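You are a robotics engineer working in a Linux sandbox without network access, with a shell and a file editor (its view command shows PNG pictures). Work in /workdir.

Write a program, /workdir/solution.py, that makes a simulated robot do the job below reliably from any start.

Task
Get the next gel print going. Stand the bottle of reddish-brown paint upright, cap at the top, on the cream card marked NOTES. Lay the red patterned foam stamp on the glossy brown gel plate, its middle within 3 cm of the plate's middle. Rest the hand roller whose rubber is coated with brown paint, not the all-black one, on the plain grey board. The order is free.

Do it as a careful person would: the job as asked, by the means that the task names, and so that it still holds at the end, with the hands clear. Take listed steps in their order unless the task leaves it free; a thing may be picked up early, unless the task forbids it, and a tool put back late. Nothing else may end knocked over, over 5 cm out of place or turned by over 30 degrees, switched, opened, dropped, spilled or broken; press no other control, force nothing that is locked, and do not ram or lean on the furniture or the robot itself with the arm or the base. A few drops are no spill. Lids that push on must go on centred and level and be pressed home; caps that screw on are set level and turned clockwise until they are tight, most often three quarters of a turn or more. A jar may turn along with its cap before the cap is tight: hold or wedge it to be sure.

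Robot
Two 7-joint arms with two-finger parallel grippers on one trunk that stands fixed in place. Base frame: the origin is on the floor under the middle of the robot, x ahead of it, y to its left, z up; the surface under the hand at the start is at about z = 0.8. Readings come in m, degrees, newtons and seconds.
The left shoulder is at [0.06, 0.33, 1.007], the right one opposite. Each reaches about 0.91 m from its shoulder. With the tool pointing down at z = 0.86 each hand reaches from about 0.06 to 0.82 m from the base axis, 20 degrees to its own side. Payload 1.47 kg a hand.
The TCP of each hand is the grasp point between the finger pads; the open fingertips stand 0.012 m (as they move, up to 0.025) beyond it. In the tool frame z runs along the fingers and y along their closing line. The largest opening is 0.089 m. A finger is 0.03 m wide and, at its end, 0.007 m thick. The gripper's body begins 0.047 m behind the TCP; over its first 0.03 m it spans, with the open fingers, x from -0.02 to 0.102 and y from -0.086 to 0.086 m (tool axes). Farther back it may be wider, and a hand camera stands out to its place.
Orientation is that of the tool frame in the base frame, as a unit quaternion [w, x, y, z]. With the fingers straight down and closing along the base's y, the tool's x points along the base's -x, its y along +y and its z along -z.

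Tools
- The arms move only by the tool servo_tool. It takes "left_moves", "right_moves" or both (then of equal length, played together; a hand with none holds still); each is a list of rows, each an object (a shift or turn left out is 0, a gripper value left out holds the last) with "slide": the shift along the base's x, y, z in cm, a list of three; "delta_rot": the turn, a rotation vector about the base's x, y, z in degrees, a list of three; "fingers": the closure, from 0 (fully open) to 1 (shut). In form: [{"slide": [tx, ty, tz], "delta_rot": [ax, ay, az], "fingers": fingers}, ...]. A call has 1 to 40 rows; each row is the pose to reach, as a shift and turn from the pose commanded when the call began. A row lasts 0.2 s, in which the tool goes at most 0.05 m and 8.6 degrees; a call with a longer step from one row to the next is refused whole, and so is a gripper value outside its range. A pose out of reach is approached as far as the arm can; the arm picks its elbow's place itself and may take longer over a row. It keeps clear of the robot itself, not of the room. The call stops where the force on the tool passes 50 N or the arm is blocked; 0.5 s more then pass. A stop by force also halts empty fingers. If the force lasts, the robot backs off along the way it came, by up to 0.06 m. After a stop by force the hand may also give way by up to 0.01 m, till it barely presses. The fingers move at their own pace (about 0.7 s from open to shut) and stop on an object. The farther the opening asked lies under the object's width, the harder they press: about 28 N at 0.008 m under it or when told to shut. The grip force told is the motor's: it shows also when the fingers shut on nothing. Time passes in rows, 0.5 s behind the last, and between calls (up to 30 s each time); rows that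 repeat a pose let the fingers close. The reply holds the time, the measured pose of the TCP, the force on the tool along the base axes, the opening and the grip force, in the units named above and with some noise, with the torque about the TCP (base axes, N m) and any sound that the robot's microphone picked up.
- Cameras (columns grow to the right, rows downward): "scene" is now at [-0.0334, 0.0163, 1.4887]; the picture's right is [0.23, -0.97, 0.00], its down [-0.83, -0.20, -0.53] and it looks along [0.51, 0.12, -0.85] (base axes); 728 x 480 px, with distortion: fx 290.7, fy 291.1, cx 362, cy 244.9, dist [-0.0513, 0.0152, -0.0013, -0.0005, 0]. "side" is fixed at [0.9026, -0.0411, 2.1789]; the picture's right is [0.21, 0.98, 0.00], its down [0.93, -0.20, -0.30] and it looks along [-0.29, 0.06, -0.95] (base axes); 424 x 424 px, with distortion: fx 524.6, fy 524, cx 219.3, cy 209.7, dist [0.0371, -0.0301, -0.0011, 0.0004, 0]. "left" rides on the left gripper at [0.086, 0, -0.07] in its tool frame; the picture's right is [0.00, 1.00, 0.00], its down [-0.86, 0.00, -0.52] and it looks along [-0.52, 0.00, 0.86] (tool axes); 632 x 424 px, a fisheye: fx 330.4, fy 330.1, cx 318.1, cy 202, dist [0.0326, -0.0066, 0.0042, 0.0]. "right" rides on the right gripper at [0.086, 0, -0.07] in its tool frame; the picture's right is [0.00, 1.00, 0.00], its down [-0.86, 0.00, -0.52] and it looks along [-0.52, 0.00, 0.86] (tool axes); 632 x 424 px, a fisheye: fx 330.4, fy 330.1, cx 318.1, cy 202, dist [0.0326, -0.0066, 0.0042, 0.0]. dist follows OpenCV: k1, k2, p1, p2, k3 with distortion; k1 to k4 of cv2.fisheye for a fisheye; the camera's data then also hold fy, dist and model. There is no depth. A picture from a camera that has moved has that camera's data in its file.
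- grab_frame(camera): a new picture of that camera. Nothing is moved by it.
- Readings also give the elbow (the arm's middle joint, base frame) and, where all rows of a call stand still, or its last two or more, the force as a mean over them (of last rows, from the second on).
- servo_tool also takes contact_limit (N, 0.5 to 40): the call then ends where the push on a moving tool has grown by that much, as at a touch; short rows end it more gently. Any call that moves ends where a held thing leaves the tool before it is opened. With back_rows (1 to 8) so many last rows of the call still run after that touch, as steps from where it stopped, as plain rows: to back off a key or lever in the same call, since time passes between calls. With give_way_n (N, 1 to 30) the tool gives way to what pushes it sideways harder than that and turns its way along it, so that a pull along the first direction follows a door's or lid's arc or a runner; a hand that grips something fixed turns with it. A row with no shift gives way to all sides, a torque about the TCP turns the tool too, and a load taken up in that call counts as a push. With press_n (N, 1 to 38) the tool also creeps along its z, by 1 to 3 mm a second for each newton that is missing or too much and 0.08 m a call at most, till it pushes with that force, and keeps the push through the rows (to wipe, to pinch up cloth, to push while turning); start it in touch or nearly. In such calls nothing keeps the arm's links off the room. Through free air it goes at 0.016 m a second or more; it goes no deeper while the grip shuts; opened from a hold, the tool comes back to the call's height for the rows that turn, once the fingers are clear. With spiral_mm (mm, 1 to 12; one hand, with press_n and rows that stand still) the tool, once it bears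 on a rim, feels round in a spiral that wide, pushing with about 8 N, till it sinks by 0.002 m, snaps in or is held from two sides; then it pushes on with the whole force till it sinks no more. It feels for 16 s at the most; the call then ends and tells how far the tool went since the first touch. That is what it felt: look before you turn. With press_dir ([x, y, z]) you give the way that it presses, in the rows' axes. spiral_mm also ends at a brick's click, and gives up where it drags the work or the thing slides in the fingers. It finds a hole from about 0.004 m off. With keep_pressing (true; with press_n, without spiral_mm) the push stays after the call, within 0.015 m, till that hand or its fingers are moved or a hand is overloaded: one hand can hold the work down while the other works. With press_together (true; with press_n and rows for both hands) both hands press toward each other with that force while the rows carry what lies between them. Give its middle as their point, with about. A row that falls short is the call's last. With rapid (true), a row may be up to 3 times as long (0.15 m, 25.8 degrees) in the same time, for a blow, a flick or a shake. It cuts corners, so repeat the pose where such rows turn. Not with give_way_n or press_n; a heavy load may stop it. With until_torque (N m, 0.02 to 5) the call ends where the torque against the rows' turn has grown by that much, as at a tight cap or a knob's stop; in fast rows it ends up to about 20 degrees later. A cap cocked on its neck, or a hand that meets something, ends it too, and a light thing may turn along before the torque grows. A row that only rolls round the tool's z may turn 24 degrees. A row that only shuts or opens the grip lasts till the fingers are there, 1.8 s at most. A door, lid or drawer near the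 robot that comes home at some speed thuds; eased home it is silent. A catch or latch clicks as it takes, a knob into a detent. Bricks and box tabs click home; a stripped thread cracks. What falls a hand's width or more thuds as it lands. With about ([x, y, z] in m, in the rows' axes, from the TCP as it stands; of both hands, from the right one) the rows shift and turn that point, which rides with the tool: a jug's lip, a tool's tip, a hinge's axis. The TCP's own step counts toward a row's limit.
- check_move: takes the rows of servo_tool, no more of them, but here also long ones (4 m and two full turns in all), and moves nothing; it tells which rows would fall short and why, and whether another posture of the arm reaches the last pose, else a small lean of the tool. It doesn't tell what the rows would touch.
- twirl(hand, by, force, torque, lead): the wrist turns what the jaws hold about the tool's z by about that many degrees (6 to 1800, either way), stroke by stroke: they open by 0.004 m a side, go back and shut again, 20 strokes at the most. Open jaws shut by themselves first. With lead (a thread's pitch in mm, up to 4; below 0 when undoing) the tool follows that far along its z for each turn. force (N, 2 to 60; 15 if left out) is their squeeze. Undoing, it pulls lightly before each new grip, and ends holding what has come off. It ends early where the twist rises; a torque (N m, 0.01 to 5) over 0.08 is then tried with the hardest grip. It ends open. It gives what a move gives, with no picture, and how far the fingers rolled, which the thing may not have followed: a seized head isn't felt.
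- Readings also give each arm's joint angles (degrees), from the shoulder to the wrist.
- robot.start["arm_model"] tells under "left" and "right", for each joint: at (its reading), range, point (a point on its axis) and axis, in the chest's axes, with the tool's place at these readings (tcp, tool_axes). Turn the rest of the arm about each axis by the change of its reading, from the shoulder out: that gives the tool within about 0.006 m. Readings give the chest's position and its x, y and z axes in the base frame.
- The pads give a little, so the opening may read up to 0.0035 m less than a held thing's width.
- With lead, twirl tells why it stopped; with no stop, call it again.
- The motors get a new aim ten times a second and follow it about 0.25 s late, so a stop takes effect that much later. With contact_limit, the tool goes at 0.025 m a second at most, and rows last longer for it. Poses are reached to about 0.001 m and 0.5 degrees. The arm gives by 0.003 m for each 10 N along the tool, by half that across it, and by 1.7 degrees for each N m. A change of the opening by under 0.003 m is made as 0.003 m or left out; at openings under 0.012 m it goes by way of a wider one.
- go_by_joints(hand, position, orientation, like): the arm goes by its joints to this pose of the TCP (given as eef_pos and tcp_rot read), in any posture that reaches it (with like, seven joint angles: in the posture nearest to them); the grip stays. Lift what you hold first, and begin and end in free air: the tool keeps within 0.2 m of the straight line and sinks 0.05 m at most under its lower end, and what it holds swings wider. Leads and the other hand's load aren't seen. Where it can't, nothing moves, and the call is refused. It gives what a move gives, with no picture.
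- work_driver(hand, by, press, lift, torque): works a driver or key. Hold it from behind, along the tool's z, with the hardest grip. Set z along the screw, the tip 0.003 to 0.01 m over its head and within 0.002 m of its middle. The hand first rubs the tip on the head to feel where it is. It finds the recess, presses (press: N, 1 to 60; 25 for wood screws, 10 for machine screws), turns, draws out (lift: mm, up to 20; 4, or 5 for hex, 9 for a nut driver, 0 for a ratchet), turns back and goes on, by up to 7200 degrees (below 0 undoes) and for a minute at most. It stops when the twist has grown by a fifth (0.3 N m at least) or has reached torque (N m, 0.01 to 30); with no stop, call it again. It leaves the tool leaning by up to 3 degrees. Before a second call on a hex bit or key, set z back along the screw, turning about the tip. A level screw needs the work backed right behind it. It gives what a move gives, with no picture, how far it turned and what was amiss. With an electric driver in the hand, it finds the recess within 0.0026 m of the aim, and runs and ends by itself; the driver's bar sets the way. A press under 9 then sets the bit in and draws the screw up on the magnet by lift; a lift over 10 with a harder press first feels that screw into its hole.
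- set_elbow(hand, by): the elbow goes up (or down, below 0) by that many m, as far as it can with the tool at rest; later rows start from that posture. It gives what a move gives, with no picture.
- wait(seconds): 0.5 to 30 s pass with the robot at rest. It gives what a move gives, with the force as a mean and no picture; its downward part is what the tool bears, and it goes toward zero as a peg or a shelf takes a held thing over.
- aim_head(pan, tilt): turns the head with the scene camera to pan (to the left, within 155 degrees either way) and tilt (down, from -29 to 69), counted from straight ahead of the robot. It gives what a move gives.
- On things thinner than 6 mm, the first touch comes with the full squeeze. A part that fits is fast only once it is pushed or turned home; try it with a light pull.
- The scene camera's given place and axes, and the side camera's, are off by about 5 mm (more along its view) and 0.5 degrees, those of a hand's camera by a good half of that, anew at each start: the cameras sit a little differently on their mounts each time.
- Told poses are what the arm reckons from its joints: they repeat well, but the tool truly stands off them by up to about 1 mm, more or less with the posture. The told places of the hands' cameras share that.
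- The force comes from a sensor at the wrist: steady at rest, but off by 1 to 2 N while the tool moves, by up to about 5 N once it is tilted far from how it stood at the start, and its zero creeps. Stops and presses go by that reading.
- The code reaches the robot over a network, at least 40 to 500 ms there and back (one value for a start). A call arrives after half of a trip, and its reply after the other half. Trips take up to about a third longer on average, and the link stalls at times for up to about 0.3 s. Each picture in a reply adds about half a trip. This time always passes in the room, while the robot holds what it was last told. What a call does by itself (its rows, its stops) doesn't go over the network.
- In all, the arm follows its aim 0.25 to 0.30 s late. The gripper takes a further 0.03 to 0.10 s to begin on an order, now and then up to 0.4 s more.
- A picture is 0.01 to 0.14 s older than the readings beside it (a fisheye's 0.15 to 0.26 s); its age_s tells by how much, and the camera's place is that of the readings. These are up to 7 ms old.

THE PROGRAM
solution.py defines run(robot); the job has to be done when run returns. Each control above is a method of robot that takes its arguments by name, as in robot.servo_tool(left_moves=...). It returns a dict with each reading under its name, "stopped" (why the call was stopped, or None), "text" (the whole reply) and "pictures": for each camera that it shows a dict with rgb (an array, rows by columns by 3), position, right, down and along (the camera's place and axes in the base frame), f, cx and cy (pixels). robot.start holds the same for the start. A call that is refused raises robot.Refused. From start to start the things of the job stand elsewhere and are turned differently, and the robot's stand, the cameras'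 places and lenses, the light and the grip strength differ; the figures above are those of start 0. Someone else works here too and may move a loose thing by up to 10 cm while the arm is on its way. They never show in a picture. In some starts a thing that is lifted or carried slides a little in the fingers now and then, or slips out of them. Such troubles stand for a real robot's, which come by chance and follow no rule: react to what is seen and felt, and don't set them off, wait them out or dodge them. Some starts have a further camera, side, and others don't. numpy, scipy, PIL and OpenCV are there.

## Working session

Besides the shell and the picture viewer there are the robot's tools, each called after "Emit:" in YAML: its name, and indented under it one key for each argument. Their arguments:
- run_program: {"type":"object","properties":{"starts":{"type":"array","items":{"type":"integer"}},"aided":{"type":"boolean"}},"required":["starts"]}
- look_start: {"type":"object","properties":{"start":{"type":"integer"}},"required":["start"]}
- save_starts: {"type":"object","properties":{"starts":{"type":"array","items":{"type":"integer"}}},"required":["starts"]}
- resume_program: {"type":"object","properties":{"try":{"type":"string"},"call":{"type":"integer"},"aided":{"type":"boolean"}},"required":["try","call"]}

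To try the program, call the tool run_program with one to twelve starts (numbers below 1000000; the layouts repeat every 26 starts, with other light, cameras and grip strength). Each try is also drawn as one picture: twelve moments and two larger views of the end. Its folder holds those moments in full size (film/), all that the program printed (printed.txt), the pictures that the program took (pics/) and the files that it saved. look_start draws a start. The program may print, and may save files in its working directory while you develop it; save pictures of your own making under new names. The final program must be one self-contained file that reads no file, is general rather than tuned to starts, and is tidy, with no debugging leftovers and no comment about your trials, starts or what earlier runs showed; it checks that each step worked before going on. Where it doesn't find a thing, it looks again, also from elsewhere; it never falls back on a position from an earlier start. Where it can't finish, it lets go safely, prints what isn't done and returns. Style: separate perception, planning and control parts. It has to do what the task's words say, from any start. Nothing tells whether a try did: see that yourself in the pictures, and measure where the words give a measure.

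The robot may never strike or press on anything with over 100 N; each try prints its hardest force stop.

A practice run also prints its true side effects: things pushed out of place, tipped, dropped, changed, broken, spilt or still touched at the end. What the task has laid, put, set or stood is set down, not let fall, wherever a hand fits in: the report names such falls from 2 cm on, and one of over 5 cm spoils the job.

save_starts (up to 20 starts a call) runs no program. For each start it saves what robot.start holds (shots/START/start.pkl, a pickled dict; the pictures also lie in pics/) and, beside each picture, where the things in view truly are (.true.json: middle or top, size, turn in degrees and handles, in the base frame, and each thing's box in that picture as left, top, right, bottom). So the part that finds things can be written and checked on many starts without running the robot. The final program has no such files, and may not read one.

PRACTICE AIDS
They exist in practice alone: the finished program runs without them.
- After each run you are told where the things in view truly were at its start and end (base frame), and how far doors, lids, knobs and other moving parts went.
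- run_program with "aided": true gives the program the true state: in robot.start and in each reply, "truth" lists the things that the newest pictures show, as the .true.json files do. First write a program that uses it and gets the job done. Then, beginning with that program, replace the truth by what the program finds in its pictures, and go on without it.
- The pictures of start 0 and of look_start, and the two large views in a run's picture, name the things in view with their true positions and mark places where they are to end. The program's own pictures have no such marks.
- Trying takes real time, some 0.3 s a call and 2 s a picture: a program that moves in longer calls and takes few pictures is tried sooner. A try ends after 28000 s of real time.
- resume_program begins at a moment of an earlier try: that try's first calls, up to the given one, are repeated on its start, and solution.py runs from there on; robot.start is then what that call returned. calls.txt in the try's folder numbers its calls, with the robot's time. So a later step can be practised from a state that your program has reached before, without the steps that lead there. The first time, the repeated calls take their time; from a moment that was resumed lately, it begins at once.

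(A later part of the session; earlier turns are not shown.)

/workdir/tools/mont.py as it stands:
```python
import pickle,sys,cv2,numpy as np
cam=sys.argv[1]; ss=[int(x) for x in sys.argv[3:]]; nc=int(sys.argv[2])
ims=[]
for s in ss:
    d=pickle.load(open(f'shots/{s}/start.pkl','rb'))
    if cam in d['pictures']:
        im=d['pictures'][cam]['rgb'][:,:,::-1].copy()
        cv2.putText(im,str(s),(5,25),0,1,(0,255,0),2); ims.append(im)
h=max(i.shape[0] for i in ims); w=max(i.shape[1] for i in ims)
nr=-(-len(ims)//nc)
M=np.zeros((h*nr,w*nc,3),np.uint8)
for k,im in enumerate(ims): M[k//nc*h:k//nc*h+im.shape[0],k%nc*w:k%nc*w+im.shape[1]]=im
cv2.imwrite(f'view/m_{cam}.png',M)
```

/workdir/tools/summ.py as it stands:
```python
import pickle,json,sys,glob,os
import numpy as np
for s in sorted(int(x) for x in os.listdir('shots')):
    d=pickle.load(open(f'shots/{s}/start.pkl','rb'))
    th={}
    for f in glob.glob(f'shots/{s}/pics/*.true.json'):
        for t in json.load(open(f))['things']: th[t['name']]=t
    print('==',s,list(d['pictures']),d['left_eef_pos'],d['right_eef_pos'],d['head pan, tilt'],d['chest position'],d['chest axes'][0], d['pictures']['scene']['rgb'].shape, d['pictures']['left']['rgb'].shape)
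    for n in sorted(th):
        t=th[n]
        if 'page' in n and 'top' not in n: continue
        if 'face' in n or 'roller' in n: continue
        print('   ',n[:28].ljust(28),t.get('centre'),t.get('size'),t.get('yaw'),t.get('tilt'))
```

```bash
cd /workdir; python3 tools/summ.py | awk '/^== 13/{p=1} p' | grep -v "bottle li\|tea-dyed" | cut -c1-150; python3 tools/mont.py left 2 0 1 2 3; python3 tools/mont.py right 2 0 1 2 3
```

```text
== 13 ['scene', 'right', 'left', 'side'] [0.4452, 0.1274, 1.0261] [0.4103, -0.2138, 1.029] [-10.4, 48.3] [0.0001, -0.0001, 1.007] [1.0, -0.0002, 0.0] 
    burnt sienna paint bottle    [0.552, -0.16, 0.829] [0.058, 0.058, 0.135] -90.0 90
    chipboard journal card       [0.707, 0.115, 0.801] [0.127, 0.076, 0.002] -179.0 0
    damask foam stamp            [0.35, 0.365, 0.804] [0.088, 0.117, 0.008] 76.0 0
    gel printing plate           [0.48, 0.05, 0.804] [0.202, 0.253, 0.009] -90.0 0
    greyboard cover              [0.353, -0.36, 0.801] [0.148, 0.21, 0.002] 3.0 0
    sienna brayer                [0.32, -0.15, 0.813] [0.118, 0.164, 0.022] -90.0 2
    small teal and brown print   [0.793, 0.251, 0.8] None None None
== 14 ['scene', 'right', 'left', 'side'] [0.3458, 0.1845, 1.108] [0.3639, -0.1433, 1.1017] [-1.1, 53.8] [0.0, -0.0001, 1.0069] [1.0, -0.0002, 0.0] (48
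    burnt sienna paint bottle    [0.552, -0.11, 0.829] [0.058, 0.058, 0.135] -90.0 90
    chipboard journal card       [0.728, 0.104, 0.801] [0.127, 0.076, 0.002] -119.0 0
    damask foam stamp            [0.354, 0.457, 0.804] [0.088, 0.117, 0.008] 162.0 0
    gel printing plate           [0.48, 0.1, 0.804] [0.202, 0.253, 0.009] -90.0 0
    greyboard cover              [0.336, -0.427, 0.801] [0.148, 0.21, 0.002] 3.0 0
    sienna brayer                [0.403, -0.118, 0.813] [0.118, 0.164, 0.022] 177.0 2
== 15 ['scene', 'right', 'left', 'side'] [0.4548, 0.2534, 1.0618] [0.4207, -0.1936, 1.0204] [3.0, 54.6] [-0.0, 0.0002, 1.0068] [1.0, -0.0002, 0.0] (48
    burnt sienna paint bottle    [0.602, -0.11, 0.829] [0.058, 0.058, 0.135] -90.0 90
    chipboard journal card       [0.736, -0.068, 0.801] [0.127, 0.076, 0.002] -78.0 0
    damask foam stamp            [0.392, 0.509, 0.804] [0.088, 0.117, 0.008] -71.0 0
    gel printing plate           [0.53, 0.1, 0.804] [0.202, 0.253, 0.009] -90.0 0
    greyboard cover              [0.444, -0.332, 0.801] [0.148, 0.21, 0.002] -65.0 0
    sienna brayer                [0.435, -0.068, 0.813] [0.118, 0.164, 0.022] 87.0 2
== 16 ['scene', 'right', 'left', 'side'] [0.3595, 0.1543, 1.104] [0.4415, -0.1391, 1.0393] [-0.7, 48.3] [-0.0002, -0.0001, 1.0068] [1.0, -0.0002, 0.0]
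    burnt sienna paint bottle    [0.552, -0.11, 0.829] [0.058, 0.058, 0.135] -90.0 90
    chipboard journal card       [0.791, 0.07, 0.801] [0.127, 0.076, 0.002] -25.0 0
    damask foam stamp            [0.427, 0.445, 0.804] [0.088, 0.117, 0.008] -27.0 0
    gel printing plate           [0.48, 0.1, 0.804] [0.202, 0.253, 0.009] -90.0 0
    greyboard cover              [0.357, -0.297, 0.801] [0.148, 0.21, 0.002] -59.0 0
    sienna brayer                [0.354, -0.109, 0.813] [0.118, 0.164, 0.022] 53.0 2
== 17 ['scene', 'right', 'left', 'side'] [0.4226, 0.1886, 1.0645] [0.4403, -0.143, 1.0493] [-1.0, 57.0] [0.0, -0.0, 1.007] [1.0, -0.0002, 0.0] (480, 7
    burnt sienna paint bottle    [0.502, -0.06, 0.829] [0.058, 0.058, 0.135] -90.0 90
    chipboard journal card       [0.651, 0.146, 0.801] [0.127, 0.076, 0.002] 45.0 0
    damask foam stamp            [0.348, 0.51, 0.804] [0.088, 0.117, 0.008] 111.0 0
    gel printing plate           [0.43, 0.15, 0.804] [0.202, 0.253, 0.009] -90.0 0
    greyboard cover              [0.38, -0.399, 0.801] [0.148, 0.21, 0.002] -146.0 0
    sienna brayer                [0.302, -0.051, 0.813] [0.118, 0.164, 0.022] 96.0 2
    small teal and brown print   [0.743, 0.351, 0.8] None None None
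    spare black brayer           [0.618, -0.49, 0.813] [0.118, 0.164, 0.022] -87.0 2
== 18 ['scene', 'right', 'left', 'side'] [0.4349, 0.1575, 1.0497] [0.4049, -0.2248, 1.0577] [12.2, 65.7] [-0.0001, 0.0, 1.007] [1.0, -0.0002, 0.0] (48
    burnt sienna paint bottle    [0.502, -0.16, 0.829] [0.058, 0.058, 0.135] -90.0 90
    chipboard journal card       [0.654, 0.02, 0.801] [0.127, 0.076, 0.002] 174.0 0
    damask foam stamp            [0.323, 0.471, 0.804] [0.088, 0.117, 0.008] -19.0 0
    gel printing plate           [0.43, 0.05, 0.804] [0.202, 0.253, 0.009] -90.0 0
    greyboard cover              [0.294, -0.259, 0.801] [0.148, 0.21, 0.002] 79.0 0
    pebble stencil               [0.707, 0.362, 0.801] None None None
    sienna brayer                [0.27, -0.15, 0.814] [0.118, 0.164, 0.022] -90.0 3
    small teal and brown print   [0.743, 0.251, 0.8] None None None
== 19 ['scene', 'right', 'left', 'side'] [0.3626, 0.1482, 1.1094] [0.4348, -0.1582, 1.048] [2.9, 48.0] [0.0002, 0.0, 1.0069] [1.0, -0.0002, 0.0] (480,
    burnt sienna paint bottle    [0.553, -0.11, 0.829] [0.058, 0.058, 0.135] -90.0 90
    chipboard journal card       [0.721, 0.087, 0.801] [0.127, 0.076, 0.002] -170.0 0
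    damask foam stamp            [0.409, 0.369, 0.804] [0.088, 0.117, 0.008] 96.0 0
    gel printing plate           [0.48, 0.1, 0.804] [0.202, 0.253, 0.009] -90.0 0
    greyboard cover              [0.475, -0.35, 0.801] [0.148, 0.21, 0.002] -176.0 0
    sienna brayer                [0.382, -0.16, 0.813] [0.118, 0.164, 0.022] -84.0 2
== 20 ['scene', 'right', 'left', 'side'] [0.3807, 0.2634, 1.0992] [0.3865, -0.0605, 1.0686] [7.9, 58.6] [-0.0, -0.0001, 1.0071] [1.0, -0.0002, 0.0] (4
    burnt sienna paint bottle    [0.502, -0.06, 0.829] [0.058, 0.058, 0.135] -90.0 90
    chipboard journal card       [0.745, 0.158, 0.801] [0.127, 0.076, 0.002] 180.0 0
    damask foam stamp            [0.348, 0.498, 0.804] [0.088, 0.117, 0.008] -22.0 0
    gel printing plate           [0.43, 0.15, 0.804] [0.202, 0.253, 0.009] -90.0 0
    greyboard cover              [0.345, -0.275, 0.801] [0.148, 0.21, 0.002] -69.0 0
    sienna brayer                [0.321, -0.049, 0.813] [0.118, 0.164, 0.022] 87.0 2
== 21 ['scene', 'right', 'left', 'side'] [0.4374, 0.1505, 1.069] [0.4146, -0.2058, 1.0681] [-5.1, 51.7] [-0.0001, 0.0, 1.007] [1.0, -0.0002, 0.0] (480
    burnt sienna paint bottle    [0.602, -0.16, 0.829] [0.058, 0.058, 0.135] -90.0 90
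    chipboard journal card       [0.842, 0.047, 0.801] [0.127, 0.076, 0.002] 6.0 0
    damask foam stamp            [0.362, 0.407, 0.804] [0.088, 0.117, 0.008] -32.0 0
    gel printing plate           [0.53, 0.05, 0.804] [0.202, 0.253, 0.009] -90.0 0
    greyboard cover              [0.401, -0.423, 0.801] [0.148, 0.21, 0.002] 116.0 0
    sienna brayer                [0.407, -0.149, 0.813] [0.118, 0.164, 0.022] -122.0 2
== 22 ['scene', 'right', 'left', 'side'] [0.3766, 0.2691, 1.1123] [0.44, -0.1434, 1.0624] [0.1, 54.3] [-0.0, -0.0001, 1.0072] [1.0, -0.0002, 0.0] (480
    burnt sienna paint bottle    [0.502, -0.06, 0.829] [0.058, 0.058, 0.135] -90.0 90
    chipboard journal card       [0.715, 0.135, 0.801] [0.127, 0.076, 0.002] 71.0 0
    damask foam stamp            [0.431, 0.421, 0.804] [0.088, 0.117, 0.008] -18.0 0
    gel printing plate           [0.43, 0.15, 0.804] [0.202, 0.253, 0.009] -90.0 0
    greyboard cover              [0.409, -0.266, 0.801] [0.148, 0.21, 0.002] 91.0 0
    sienna brayer                [0.27, -0.05, 0.813] [0.118, 0.164, 0.022] -90.0 2
== 23 ['scene', 'right', 'left', 'side'] [0.3903, 0.2485, 1.0456] [0.4485, -0.1158, 1.0498] [-1.1, 51.4] [0.0, 0.0001, 1.0071] [1.0, 0.0, 0.0] (480, 7
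    burnt sienna paint bottle    [0.603, -0.06, 0.829] [0.058, 0.058, 0.135] -90.0 90
    chipboard journal card       [0.778, 0.158, 0.801] [0.127, 0.076, 0.002] -82.0 0
    damask foam stamp            [0.405, 0.371, 0.804] [0.088, 0.117, 0.008] -128.0 0
    gel printing plate           [0.53, 0.15, 0.804] [0.202, 0.253, 0.009] -90.0 0
    greyboard cover              [0.401, -0.286, 0.801] [0.148, 0.21, 0.002] 106.0 0
    sienna brayer                [0.37, -0.05, 0.813] [0.118, 0.164, 0.022] -90.0 2
== 24 ['scene', 'right', 'left', 'side'] [0.4238, 0.1858, 1.073] [0.3963, -0.2407, 1.1138] [-5.1, 45.2] [0.0, 0.0, 1.007] [1.0, -0.0002, 0.0] (480, 72
    burnt sienna paint bottle    [0.552, -0.16, 0.829] [0.058, 0.058, 0.135] -90.0 90
    chipboard journal card       [0.755, 0.096, 0.801] [0.127, 0.076, 0.002] -22.0 0
    damask foam stamp            [0.449, 0.359, 0.804] [0.088, 0.117, 0.008] 83.0 0
    gel printing plate           [0.48, 0.05, 0.804] [0.202, 0.253, 0.009] -90.0 0
    greyboard cover              [0.392, -0.426, 0.801] [0.148, 0.21, 0.002] -49.0 0
    sienna brayer                [0.372, -0.125, 0.813] [0.118, 0.164, 0.022] 87.0 2
== 25 ['scene', 'right', 'left', 'side'] [0.4308, 0.1695, 1.0239] [0.407, -0.2207, 1.0492] [-7.2, 55.8] [0.0, -0.0002, 1.0069] [1.0, -0.0002, 0.0] (48
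    burnt sienna paint bottle    [0.602, -0.11, 0.829] [0.058, 0.058, 0.135] -90.0 90
    chipboard journal card       [0.758, 0.14, 0.801] [0.127, 0.076, 0.002] -159.0 0
    damask foam stamp            [0.51, 0.336, 0.804] [0.088, 0.117, 0.008] -43.0 0
    gel printing plate           [0.53, 0.1, 0.804] [0.202, 0.253, 0.009] -90.0 0
    greyboard cover              [0.457, -0.367, 0.801] [0.148, 0.21, 0.002] -9.0 0
    sienna brayer                [0.37, -0.1, 0.813] [0.118, 0.164, 0.022] -90.0 2
```

View /workdir/view/m_left.png

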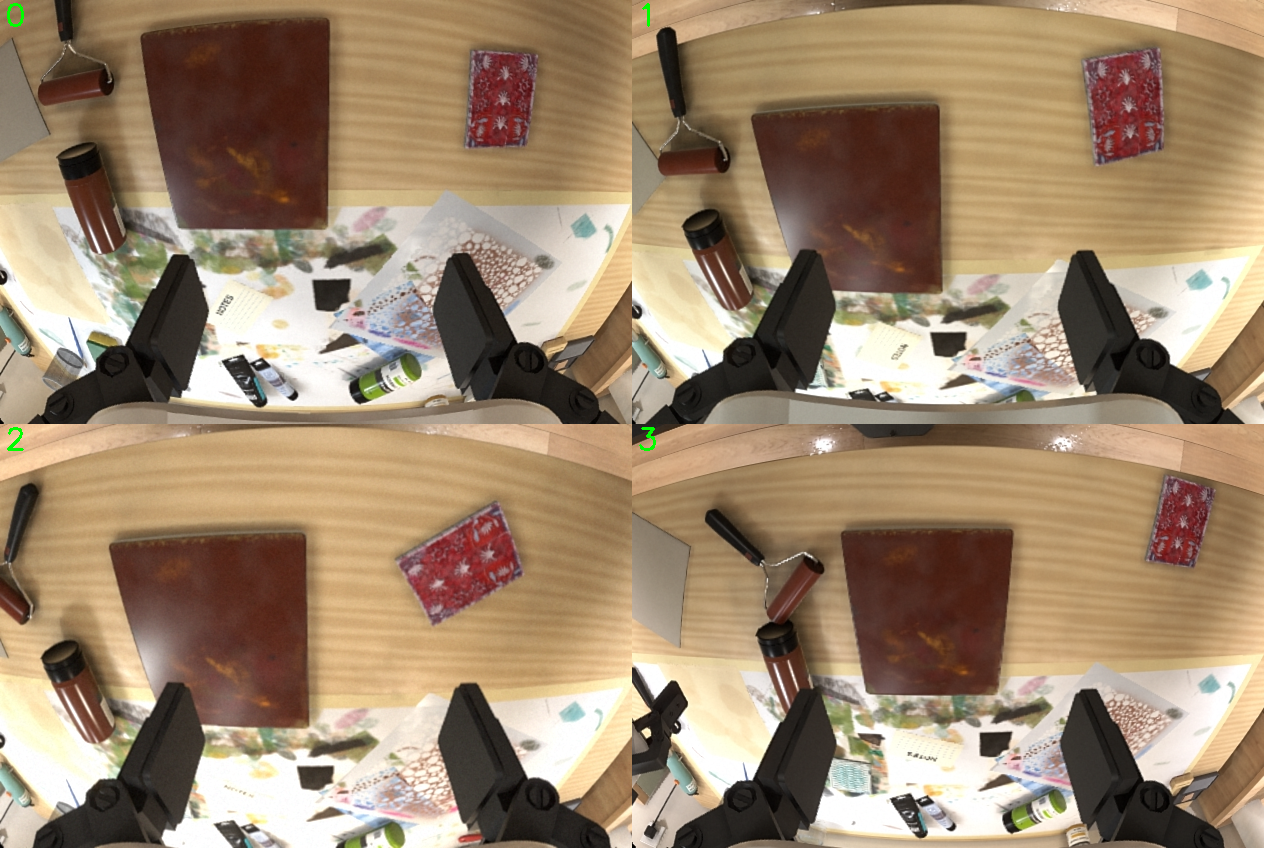

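View /workdir/view/m_right.png

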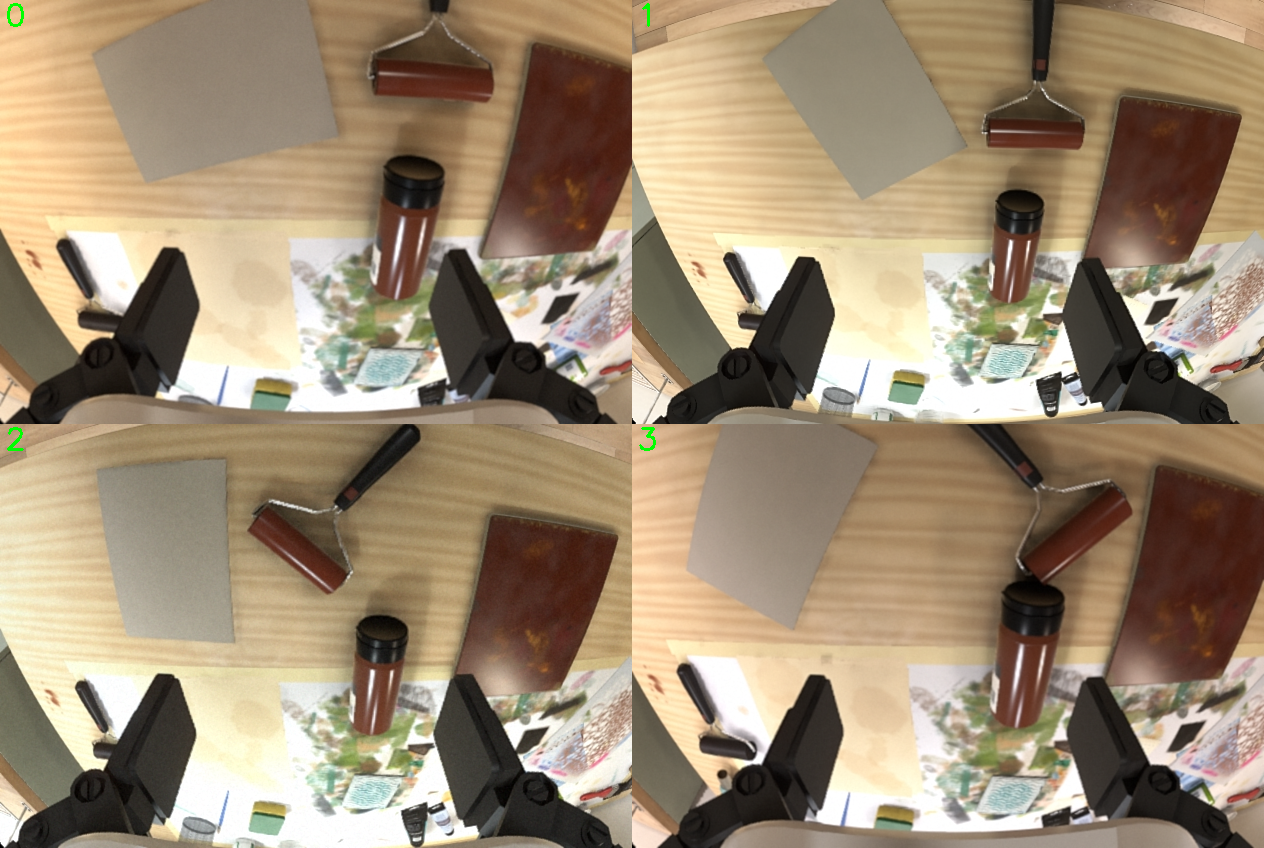

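```bash
cd /workdir; mkdir -p dev; cat > dev/base.py <<'E'
import pickle, math
import numpy as np, cv2
from scipy.spatial.transform import Rotation as Rot

def q2R(q): return Rot.from_quat([q[1],q[2],q[3],q[0]]).as_matrix()
def R2q(R):
    x,y,z,w=Rot.from_matrix(R).as_quat(); return [w,x,y,z]
def rv(axis,deg): 
    a=np.array(axis,float); return Rot.from_rotvec(a/np.linalg.norm(a)*np.radians(deg)).as_matrix()
DOWN=np.array([[-1.,0,0],[0,1,0],[0,0,-1]])
def down(yaw): return rv([0,0,1],yaw)@DOWN
class Dev:
    def __init__(s,robot):
        s.r=robot; s.last=robot.start; s.n=0
    def pose(s,h): return np.array(s.last[h+'_eef_pos']),q2R(s.last[h+'_tcp_rot'])
    def rows(s,h,way,step=0.04,turn=7,fingers=None,hold=0):
        p0,R0=s.pose(h); p,R=p0,R0; rows=[]
        for (pn,Rn) in way:
            pn=np.array(pn,float)
            d=Rot.from_matrix(Rn@R.T).as_rotvec()
            n=max(1,math.ceil(np.linalg.norm(pn-p)/step),math.ceil(np.degrees(np.linalg.norm(d))/turn))
            for k in range(1,n+1):
                pk=p+(pn-p)*k/n; Rk=Rot.from_rotvec(d*k/n).as_matrix()@R
                row={'slide':list(map(float,(pk-p0)*100)),'delta_rot':list(map(float,np.degrees(Rot.from_matrix(Rk@R0.T).as_rotvec())))}
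                if fingers is not None: row['fingers']=fingers
                rows.append(row)
            p,R=pn,Rn
        return rows+[rows[-1]]*hold
    def go(s,h,way,step=0.04,turn=7,fingers=None,hold=0,**kw):
        rows=s.rows(h,way,step,turn,fingers,hold)
        s.last=s.r.servo_tool(**{h+'_moves':rows},**kw); s.show(h); return s.last
    def grip(s,h,f,n=1):
        s.last=s.r.servo_tool(**{h+'_moves':[{'fingers':f}]*n}); s.show(h)
    def show(s,h):
        l=s.last
        print(h,'t',l['clock'],l[h+'_eef_pos'],l[h+'_tcp_rot'],'F',l[h+'_ft_force'],'T',l[h+'_wrist_torque'],'w',l[h+'_grip_width'],l[h+'_finger_force'],'stop',l['stopped'],list(l.get('pictures',{})))
    def snap(s,cam,name=None):
        r=s.r.grab_frame(camera=cam); s.n+=1
        pickle.dump(r,open(f'snap_{s.n:02d}_{cam}.pkl','wb'))
        s.truth={t['name']:t for t in r.get('truth',[])} if isinstance(r.get('truth'),list) else r.get('truth')
        return r
E
cat > dev/e1.py <<'E'
def run(robot):
    d=Dev(robot)
    print(str(robot.start['truth'])[:300])
    c=np.array([0.431,0.454,0.804]); R=down(5)
    r=d.go('left',[(c+[0,0,0.12],R)])
    print(r['text']); print(r.keys())
    r=d.snap('left'); print(r['text']); print(r.keys())
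    d.go('left',[(c+[0,0,0.05],R)])
    d.snap('left')
    d.go('left',[(c+[0,0,0.022],R)])
    d.snap('left'); d.snap('scene')
    r=robot.check_move(right_moves=[{'slide':[11,9,-18]},{'slide':[11,9,-5],'delta_rot':[0,0,-90]},{'slide':[70,9,-5],'delta_rot':[0,0,-170]}])
    print(r)
    r=robot.check_move(right_moves=[{'slide':[11,9,-18]},{'slide':[11,9,-5],'delta_rot':[0,0,90]}])
    print(r)
    d.go('left',[(c+[0,0,0.009],R)],step=0.002,contact_limit=4,hold=2)
    d.snap('left')
    print(d.last['text'])
E
cat dev/base.py dev/e1.py > solution.py
```

```text
(no output)
```

Emit:
run_program:
  starts: [0]
  aided: true

```text
start 0: the program ran to its end; ended at 9 s after 11 calls; force stops 0; side effects: none; picture: runs/003_start0/film.png
truly, at the start (base frame, m): burnt sienna paint bottle middle [0.552, -0.06, 0.829], turned -90.0 degrees; chipboard journal card middle [0.776, 0.104, 0.801], turned 148.0 degrees; damask foam stamp middle [0.431, 0.454, 0.804], turned 95.0 degrees; gel plate face top [0.48, 0.15, 0.809], turned -90.0 degrees; sienna brayer middle [0.32, -0.05, 0.813], turned -90.0 degrees; greyboard cover middle [0.411, -0.247, 0.801], turned 13.0 degrees; burnt sienna paint bottle lid middle [0.48, -0.06, 0.829], turned to 0.0 degrees (shut 0.0, open 150.0); sienna brayer roller middle [0.4, -0.05, 0.816], turned to -2.6 degrees (shut 0.0, open 360.0); gel printing plate middle [0.48, 0.15, 0.804], turned -90.0 degrees; bottom tea-dyed page middle [0.71, -0.285, 0.8], its own corners [[0.567, -0.182, 0.8], [0.574, -0.398, 0.801], [0.853, -0.388, 0.8], [0.846, -0.172, 0.8]], 100% lying open; middle tea-dyed page middle [0.713, -0.289, 0.801], its own corners [[0.574, -0.18, 0.8], [0.573, -0.396, 0.801], [0.851, -0.398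, 0.8], [0.853, -0.182, 0.801]], 100% lying open; top tea-dyed page middle [0.716, -0.293, 0.801], its own corners [[0.582, -0.178, 0.801], [0.571, -0.394, 0.801], [0.85, -0.408, 0.801], [0.861, -0.193, 0.801]], 100% lying open; spare black brayer middle [0.668, -0.49, 0.813], turned -87.0 degrees
truly, at the end (base frame, m): burnt sienna paint bottle middle [0.552, -0.06, 0.829], turned -90.0 degrees; chipboard journal card middle [0.776, 0.104, 0.801], turned 148.0 degrees; damask foam stamp middle [0.431, 0.455, 0.804], turned 95.0 degrees; gel plate face top [0.48, 0.15, 0.809], turned -90.0 degrees; sienna brayer middle [0.32, -0.05, 0.813], turned -90.0 degrees; greyboard cover middle [0.411, -0.247, 0.801], turned 13.0 degrees; burnt sienna paint bottle lid middle [0.48, -0.06, 0.829], turned to 0.0 degrees (shut 0.0, open 150.0); sienna brayer roller middle [0.4, -0.05, 0.816], turned to -2.6 degrees (shut 0.0, open 360.0); gel printing plate middle [0.48, 0.15, 0.804], turned -90.0 degrees; pebble stencil middle [0.758, 0.462, 0.801], its own corners [[0.697, 0.669, 0.8], [0.551, 0.402, 0.802], [0.818, 0.255, 0.803], [0.964, 0.523, 0.8]], 100% lying open; bottom tea-dyed page middle [0.71, -0.285, 0.8], its own corners [[0.567, -0.182, 0.8], [0.574, -0.398, 0.801], [0.853, -0.388, 0.8], [0.846, -0.172, 0.8]], 100% lying open; middle tea-dyed page middle [0.713, -0.289, 0.801], its own corners [[0.574, -0.18, 0.8], [0.573, -0.396, 0.801], [0.851, -0.398, 0.8], [0.853, -0.182, 0.801]], 100% lying open; small teal and brown print middle [0.793, 0.351, 0.8], its own corners [[0.71, 0.382, 0.8], [0.784, 0.263, 0.8], [0.876, 0.32, 0.801], [0.802, 0.439, 0.8]], 100% lying open; top tea-dyed page middle [0.716, -0.293, 0.801], its own corners [[0.582, -0.178, 0.801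], [0.571, -0.394, 0.801], [0.85, -0.408, 0.801], [0.861, -0.193, 0.801]], 100% lying open; blue print middle [0.863, 0.404, 0.8], its own corners [[0.736, 0.387, 0.8], [0.827, 0.281, 0.801], [0.991, 0.421, 0.8], [0.9, 0.528, 0.8]], 100% lying open; spare black brayer middle [0.668, -0.49, 0.813], turned -87.0 degrees
truly, parts that move: burnt sienna paint bottle lid turns from 0 (shut) to 150 (open) degrees: 0 at the start, 0 to 0 on the way, 0 at the end; sienna brayer roller turns from 0 (shut) to 360 (open) degrees: -2.6 at the start, -2.6 to -2.6 on the way, -2.6 at the end
4, -0.398, 0.801], [0.853, -0.388, 0.8], [0.846, -0.172, 0.8]], 'lies_open': 1.0}, {'name': 'middle tea-dyed page', 'centre': [0.713, -0.289, 0.801], 'corners': [[0.851, -0.398, 0.8], [0.853, -0.182, 0.801], [0.574, -0.18, 0.8], [0.573, -0.396, 0.801]], 'top_z': 0.801, 'own_corners': [[0.574, -0.18, 0.8], [0.573, -0.396, 0.801], [0.851, -0.398, 0.8], [0.853, -0.182, 0.801]], 'lies_open': 1.0}, {'name': 'small teal and brown print', 'centre': [0.793, 0.351, 0.8], 'corners': [[0.876, 0.32, 0.801], [0.802, 0.439, 0.8], [0.71, 0.382, 0.8], [0.784, 0.263, 0.8]], 'top_z': 0.801, 'own_corners': [[0.71, 0.382, 0.8], [0.784, 0.263, 0.8], [0.876, 0.32, 0.801], [0.802, 0.439, 0.8]], 'lies_open': 1.0}, {'name': 'top tea-dyed page', 'centre': [0.716, -0.293, 0.801], 'corners': [[0.861, -0.193, 0.801], [0.582, -0.178, 0.801], [0.571, -0.394, 0.801], [0.85, -0.408, 0.801]], 'top_z': 0.802, 'own_corners': [[0.582, -0.178, 0.801], [0.571, -0.394, 0.801], [0.85, -0.408, 0.801], [0.861, -0.193, 0.801]], 'lies_open': 1.0}, {'name': 'blue print', 'centre': [0.863, 0.404, 0.8], 'corners': [[0.991, 0.421, 0.8], [0.9, 0.528, 0.8], [0.736, 0.387, 0.8], [0.827, 0.281, 0.801]], 'top_z': 0.801, 'own_corners': [[0.736, 0.387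, 0.8], [0.827, 0.281, 0.801], [0.991, 0.421, 0.8], [0.9, 0.528, 0.8]], 'lies_open': 1.0}, {'name': 'spare black brayer', 'centre': [0.668, -0.49, 0.813], 'size': [0.118, 0.164, 0.022], 'yaw': -87.0, 'tilt': 2, 'foot_top_z': [0.8, 0.827]}], 'pictures': {}}
left t 8.9 [0.4314, 0.4552, 0.8129] [0.002, -0.044, 0.999, -0.001] F [0.3, -0.4, 0.7] T [0.03, 0.02, -0.01] w 0.0889 0.1 stop None []
clock: 8.9
left_eef_pos: [0.4314, 0.4552, 0.8129]
left_tcp_rot: [0.002, -0.044, 0.999, -0.001]
left_ft_force: [0.3, -0.4, 0.7]
left_mean force: [0.18, -0.32, 0.71]
left_wrist_torque: [0.03, 0.02, -0.01]
left_grip_width: 0.0889
left_finger_force: 0.1
left_joint angles: [73.6, -31.4, -93.4, 141.5, -45.6, 46.4, -160.3]
left_elbow: [0.066, 0.494, 1.2551]
right_eef_pos: [0.4386, -0.1483, 1.0187]
right_tcp_rot: [0.0, 0.001, 1.0, 0.0]
right_ft_force: [-0.2, 0.0, -0.2]
right_mean force: [-0.17, 0.06, -0.07]
right_wrist_torque: [0.01, -0.03, 0.0]
right_grip_width: 0.0889
right_finger_force: 0.1
right_joint angles: [83.3, -18.8, -50.9, 119.8, -15.2, 72.8, -141.4]
right_elbow: [0.0932, -0.3969, 1.2947]
left joints allow a turn about the tool's z of: [20.0, -360.0]
chest position: [-0.0, -0.0, 1.0069]
chest axes: [[1.0, 0.0, 0.0], [0.0, 1.0, 0.0], [0.0, 0.0, 1.0]]
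head pan, tilt: [13.3, 58.2]
```

```bash
cd /workdir; ls -R runs/003_start0 | head -40; cut -c1-700 runs/003_start0/printed.txt | grep -v "joint angles\|elbow\|chest\|^right_" | head -60; cat runs/003_start0/calls.txt | cut -c1-200
```

```text
runs/003_start0:
calls.txt
film
film.png
pics
printed.txt
snap_01_left.pkl
snap_02_left.pkl
snap_03_left.pkl
snap_04_scene.pkl
snap_05_left.pkl
solution.py

runs/003_start0/film:
00_0s.png
01_0s.png
02_5s.png
03_5s.png
04_5s.png
05_5s.png
06_6s.png
07_6s.png
08_6s.png
09_6s.png
10_9s.png
11_9s.png

runs/003_start0/pics:
000_left.json
000_left.png
000_right.json
000_right.png
000_scene.json
000_scene.png
000_side.json
000_side.png
002_left.json
002_left.png
004_left.json
004_left.png
[{'name': 'burnt sienna paint bottle', 'centre': [0.552, -0.06, 0.829], 'size': [0.058, 0.058, 0.135], 'yaw': -90.0, 'tilt': 90, 'foot_top_z': [0.793, 0.865]}, {'name': 'chipboard journal card', 'centre': [0.776, 0.104, 0.801], 'size': [0.127, 0.076, 0.002], 'yaw': 148.0, 'tilt': 0, 'foot_top_z': [0
left t 2.1 [0.4309, 0.4539, 0.9237] [-0.002, -0.044, 0.999, -0.002] F [0.4, -0.5, 0.0] T [0.06, 0.05, 0.01] w 0.0889 0.0 stop None []
clock: 2.1
left_eef_pos: [0.4309, 0.4539, 0.9237]
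left_tcp_rot: [-0.002, -0.044, 0.999, -0.002]
left_ft_force: [0.4, -0.5, 0.0]
left_wrist_torque: [0.06, 0.05, 0.01]
left_grip_width: 0.0889
left_finger_force: 0.0
left joints allow a turn about the tool's z of: [30.0, -360.0]
head pan, tilt: [13.3, 58.2]
taken
dict_keys(['stopped', 'text', 'taken', 'truth', 'pictures'])
left t 3.7 [0.4309, 0.4539, 0.8542] [-0.001, -0.044, 0.999, 0.003] F [0.2, -0.3, -0.2] T [0.03, 0.03, 0.01] w 0.0889 0.0 stop None []
left t 5.0 [0.4315, 0.4532, 0.8262] [0.001, -0.044, 0.999, -0.002] F [0.4, -0.6, 0.5] T [0.06, 0.05, 0.0] w 0.0889 0.1 stop None []
{'stopped': None, 'text': 'right hand would fall short: row 3 (row 3: the arm is stretched; short by 0.443 m and 60.0 degrees; no clear posture reaches the last pose from here)', 'right hand would fall short': 'row 3 (row 3: the arm is stretched; short by 0.443 m and 60.0 degrees; no clear posture reaches the last pose from here)', 'truth': [{'name': 'burnt sienna paint bottle', 'centre': [0.552, -0.06, 0.829], 'size': [0.058, 0.058, 0.135], 'yaw': -90.0, 'tilt': 90, 'foot_top_z': [0.793, 0.865]}, {'name': 'chipboard journal card', 'centre': [0.776, 0.104, 0.801], 'size': [0.127, 0.076, 0.002], 'yaw': 148.0, 'tilt': 0, 'foot_top_z': [0.8, 0.802]}, {'name': 'damask foam stamp', 'centre': [0.4
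{'stopped': None, 'text': 'right hand would fall short: row 2 (row 2: joint 7 at its end (1 is at the shoulder); short by 0.035 m and 24.0 degrees; another posture of the arm reaches the last pose)', 'right hand would fall short': 'row 2 (row 2: joint 7 at its end (1 is at the shoulder); short by 0.035 m and 24.0 degrees; another posture of the arm reaches the last pose)', 'truth': [{'name': 'burnt sienna paint bottle', 'centre': [0.552, -0.06, 0.829], 'size': [0.058, 0.058, 0.135], 'yaw': -90.0, 'tilt': 90, 'foot_top_z': [0.793, 0.865]}, {'name': 'chipboard journal card', 'centre': [0.776, 0.104, 0.801], 'size': [0.127, 0.076, 0.002], 'yaw': 148.0, 'tilt': 0, 'foot_top_z': [0.8, 0.802]}, {'
left t 8.9 [0.4314, 0.4552, 0.8129] [0.002, -0.044, 0.999, -0.001] F [0.3, -0.4, 0.7] T [0.03, 0.02, -0.01] w 0.0889 0.1 stop None []
clock: 8.9
left_eef_pos: [0.4314, 0.4552, 0.8129]
left_tcp_rot: [0.002, -0.044, 0.999, -0.001]
left_ft_force: [0.3, -0.4, 0.7]
left_mean force: [0.18, -0.32, 0.71]
left_wrist_torque: [0.03, 0.02, -0.01]
left_grip_width: 0.0889
left_finger_force: 0.1
left joints allow a turn about the tool's z of: [20.0, -360.0]
head pan, tilt: [13.3, 58.2]
1 2.1 s servo_tool
2 2.4 s grab_frame
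3 3.7 s servo_tool
4 4.0 s grab_frame
5 5.0 s servo_tool
6 5.3 s grab_frame
7 5.7 s grab_frame
8 6.1 s check_move
9 6.4 s check_move
10 8.9 s servo_tool
11 9.2 s grab_frame
```

```bash
cd /workdir; cat > tools/tile.py <<'E'
import sys,cv2,numpy as np,os
nc=int(sys.argv[1]); sc=float(sys.argv[2]); fs=sys.argv[3:]
ims=[]
for f in fs:
    im=cv2.imread(f); im=cv2.resize(im,None,fx=sc,fy=sc,interpolation=cv2.INTER_AREA if sc<1 else cv2.INTER_CUBIC)
    cv2.putText(im,'/'.join(f.split('/')[-3:]).replace('/pics','')[-36:],(5,15),0,0.5,(0,255,0),1); ims.append(im)
h=max(i.shape[0] for i in ims); w=max(i.shape[1] for i in ims)
nr=-(-len(ims)//nc)
M=np.zeros((h*nr,w*nc,3),np.uint8)
for k,im in enumerate(ims): M[k//nc*h:k//nc*h+im.shape[0],k%nc*w:k%nc*w+im.shape[1]]=im
cv2.imwrite('view/t.png',M)
E
python3 tools/tile.py 2 1 runs/003_start0/pics/0{02,04,06,11}_left.png
```

```text
[ WARN:0@0.030] global loadsave.cpp:275 findDecoder imread_('runs/003_start0/pics/006_left.png'): can't open/read file: check file path/integrity
Traceback (most recent call last):
  File "/workdir/tools/tile.py", line 5, in <module>
    im=cv2.imread(f); im=cv2.resize(im,None,fx=sc,fy=sc,interpolation=cv2.INTER_AREA if sc<1 else cv2.INTER_CUBIC)
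                         ~~~~~~~~~~^^^^^^^^^^^^^^^^^^^^^^^^^^^^^^^^^^^^^^^^^^^^^^^^^^^^^^^^^^^^^^^^^^^^^^^^^^^^^^^
cv2.error: OpenCV(4.12.0) /io/opencv/modules/imgproc/src/resize.cpp:4208: error: (-215:Assertion failed) !ssize.empty() in function 'resize'
```

View /workdir/view/t.png

```text
The path /workdir/view/t.png does not exist. Please provide a valid path.
```

```bash
cd /workdir; ls runs/003_start0/pics; cat > tools/tile.py <<'E'
import sys,cv2,numpy as np,os,pickle
nc=int(sys.argv[1]); sc=float(sys.argv[2]); fs=sys.argv[3:]
ims=[]
for f in fs:
    if f.endswith('.pkl'):
        d=pickle.load(open(f,'rb')); p=list(d['pictures'].values())[0] if 'pictures' in d else d
        im=p['rgb'][:,:,::-1].copy()
    else: im=cv2.imread(f)
    im=cv2.resize(im,None,fx=sc,fy=sc,interpolation=cv2.INTER_AREA if sc<1 else cv2.INTER_CUBIC)
    cv2.putText(im,'/'.join(f.split('/')[-3:]).replace('/pics','').replace('runs/','')[-40:],(5,15),0,0.5,(0,255,0),1); ims.append(im)
h=max(i.shape[0] for i in ims); w=max(i.shape[1] for i in ims)
nr=-(-len(ims)//nc)
M=np.zeros((h*nr,w*nc,3),np.uint8)
for k,im in enumerate(ims): M[k//nc*h:k//nc*h+im.shape[0],k%nc*w:k%nc*w+im.shape[1]]=im
cv2.imwrite('view/t.png',M)
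E
python3 tools/tile.py 2 1 runs/003_start0/snap*left.pkl
```

```text
000_left.json
000_left.png
000_right.json
000_right.png
000_scene.json
000_scene.png
000_side.json
000_side.png
002_left.json
002_left.png
004_left.json
004_left.png
007_left.json
007_left.png
008_scene.json
008_scene.png
012_left.json
012_left.png
```

View /workdir/view/t.png

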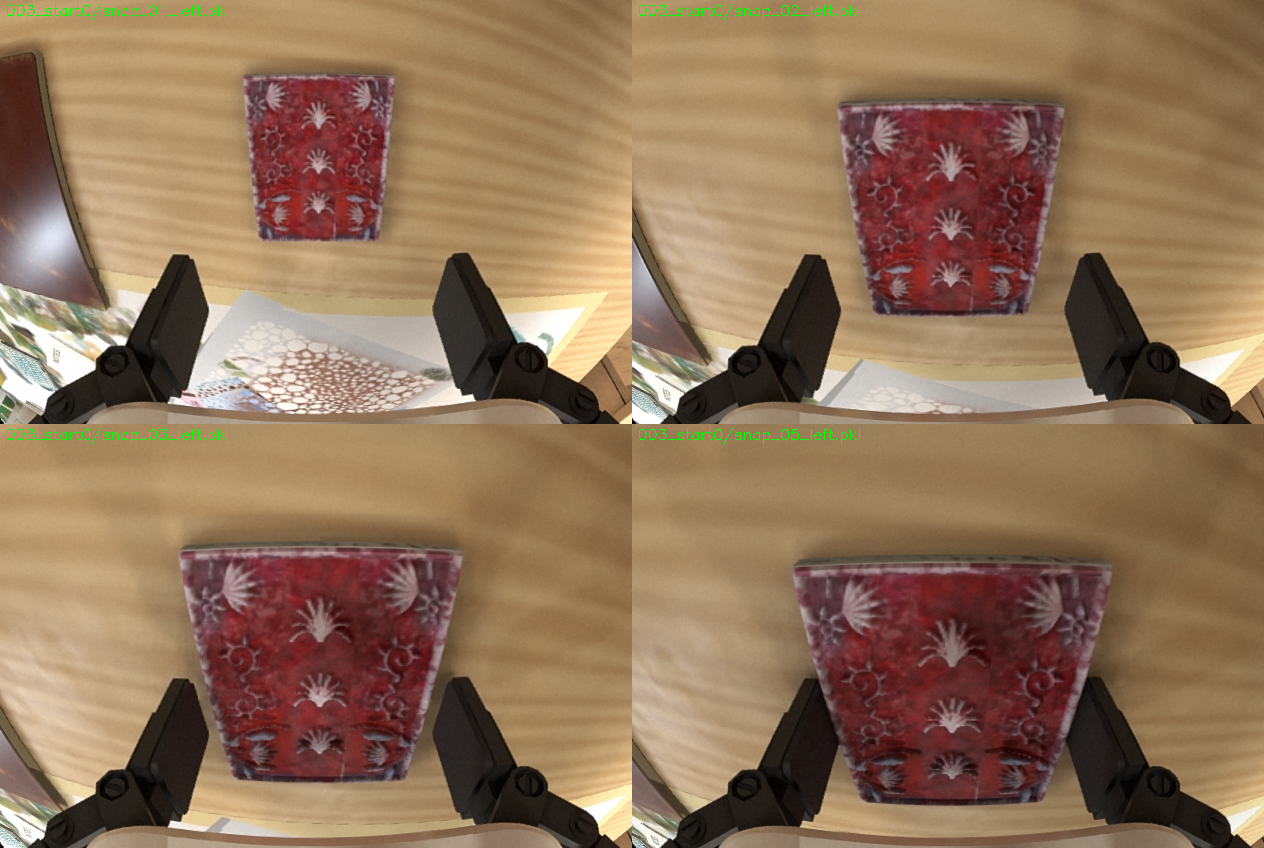

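```bash
cd /workdir; python3 - <<'E'
import re
s=open('dev/base.py').read()
s=s.replace("s.r=robot; s.last=robot.start; s.n=0","s.r=robot; s.last=robot.start; s.n=0; s.cmd={h:s.pose(h) for h in('left','right')}")
s=s.replace("p0,R0=s.pose(h); p,R","p0,R0=s.cmd[h]; p,R")
s=s.replace("rows},**kw); s.show(h); return s.last","rows},**kw)\n        s.cmd[h]=s.pose(h) if s.last['stopped'] else (np.array(way[-1][0],float),way[-1][1])\n        s.show(h,np.array(way[-1][0]),way[-1][1]); return s.last")
s=s.replace("def show(s,h):","def show(s,h,p=None,R=None):")
s=s.replace("""l[h+'_tcp_rot'],'F'""","""'' if p is None else ('err',np.round((s.pose(h)[0]-p)*1000,1).tolist(),np.round(np.degrees(Rot.from_matrix(s.pose(h)[1]@R.T).as_rotvec()),1).tolist()),'q',l[h+'_joint angles'],'F'""")
s=s.replace(",list(l.get('pictures',{})))",")")
s+='''
    def true(s,name):
        for t in s.last['truth']:
            if t['name']==name: return t
'''
open('dev/base.py','w').write(s)
E
cat > dev/e2.py <<'E'
def run(robot):
    d=Dev(robot); h='left'
    t=d.true('damask foam stamp')
    c=np.array(t['centre']); yaw=(t['yaw']-90)%180
    print(t)
    R=down(yaw+4); c=c+R[:,1]*0.002+R[:,0]*0.004
    tipA=np.array([0,-0.04445,0.012])
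    def at(off,z,tilt):
        Rt=Rot.from_rotvec(R[:,0]*np.radians(-tilt)).as_matrix()@R
        tip=c+R[:,1]*(-0.044+off); tip[2]=0.8+z
        return tip-Rt@tipA,Rt
    d.go(h,[at(-0.012,0.08,10)])
    d.go(h,[at(-0.012,0.004,10)],step=0.015)
    d.snap(h)
    d.go(h,[at(0.006,0.003,10)],step=0.004)
    d.snap(h); print(d.truth['damask foam stamp'])
    d.go(h,[at(0.008,0.003,0)],turn=1.2)
    d.snap(h); print(d.truth['damask foam stamp'])
    d.grip(h,0.05); d.grip(h,0.1); d.grip(h,0.15)
    p,R=d.cmd[h]
    d.go(h,[(p+[0,0,0.04],R)],step=0.015)
    d.snap(h); print(d.truth['damask foam stamp'])
    g=np.array(d.true('gel printing plate')['centre']); g[2]=p[2]+0.04
    d.go(h,[(g,R)],step=0.03)
    d.go(h,[(g-[0,0,0.04],R)],step=0.003,contact_limit=3)
    d.snap(h); print(d.truth['damask foam stamp'])
    d.grip(h,0)
    d.go(h,[(g+[0,0,0.1],R)],step=0.02)
    d.snap(h); print(d.truth['damask foam stamp'])
    # looks at the card
    k=np.array([0.776,0.104,0.8])
    for z,tilt in((0.25,0),(0.15,0),(0.2,-25)):
        R=rv([0,1,0],tilt)@down(0); cam=R@np.array([0.086,0,-0.07]); al=R@np.array([-0.52,0,0.86])
        p=k-al*(z+0.07)/-al[2]-cam
        d.go(h,[(p,R)]); d.snap(h)
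E
cat dev/base.py dev/e2.py > solution.py
```

```text
(no output)
```

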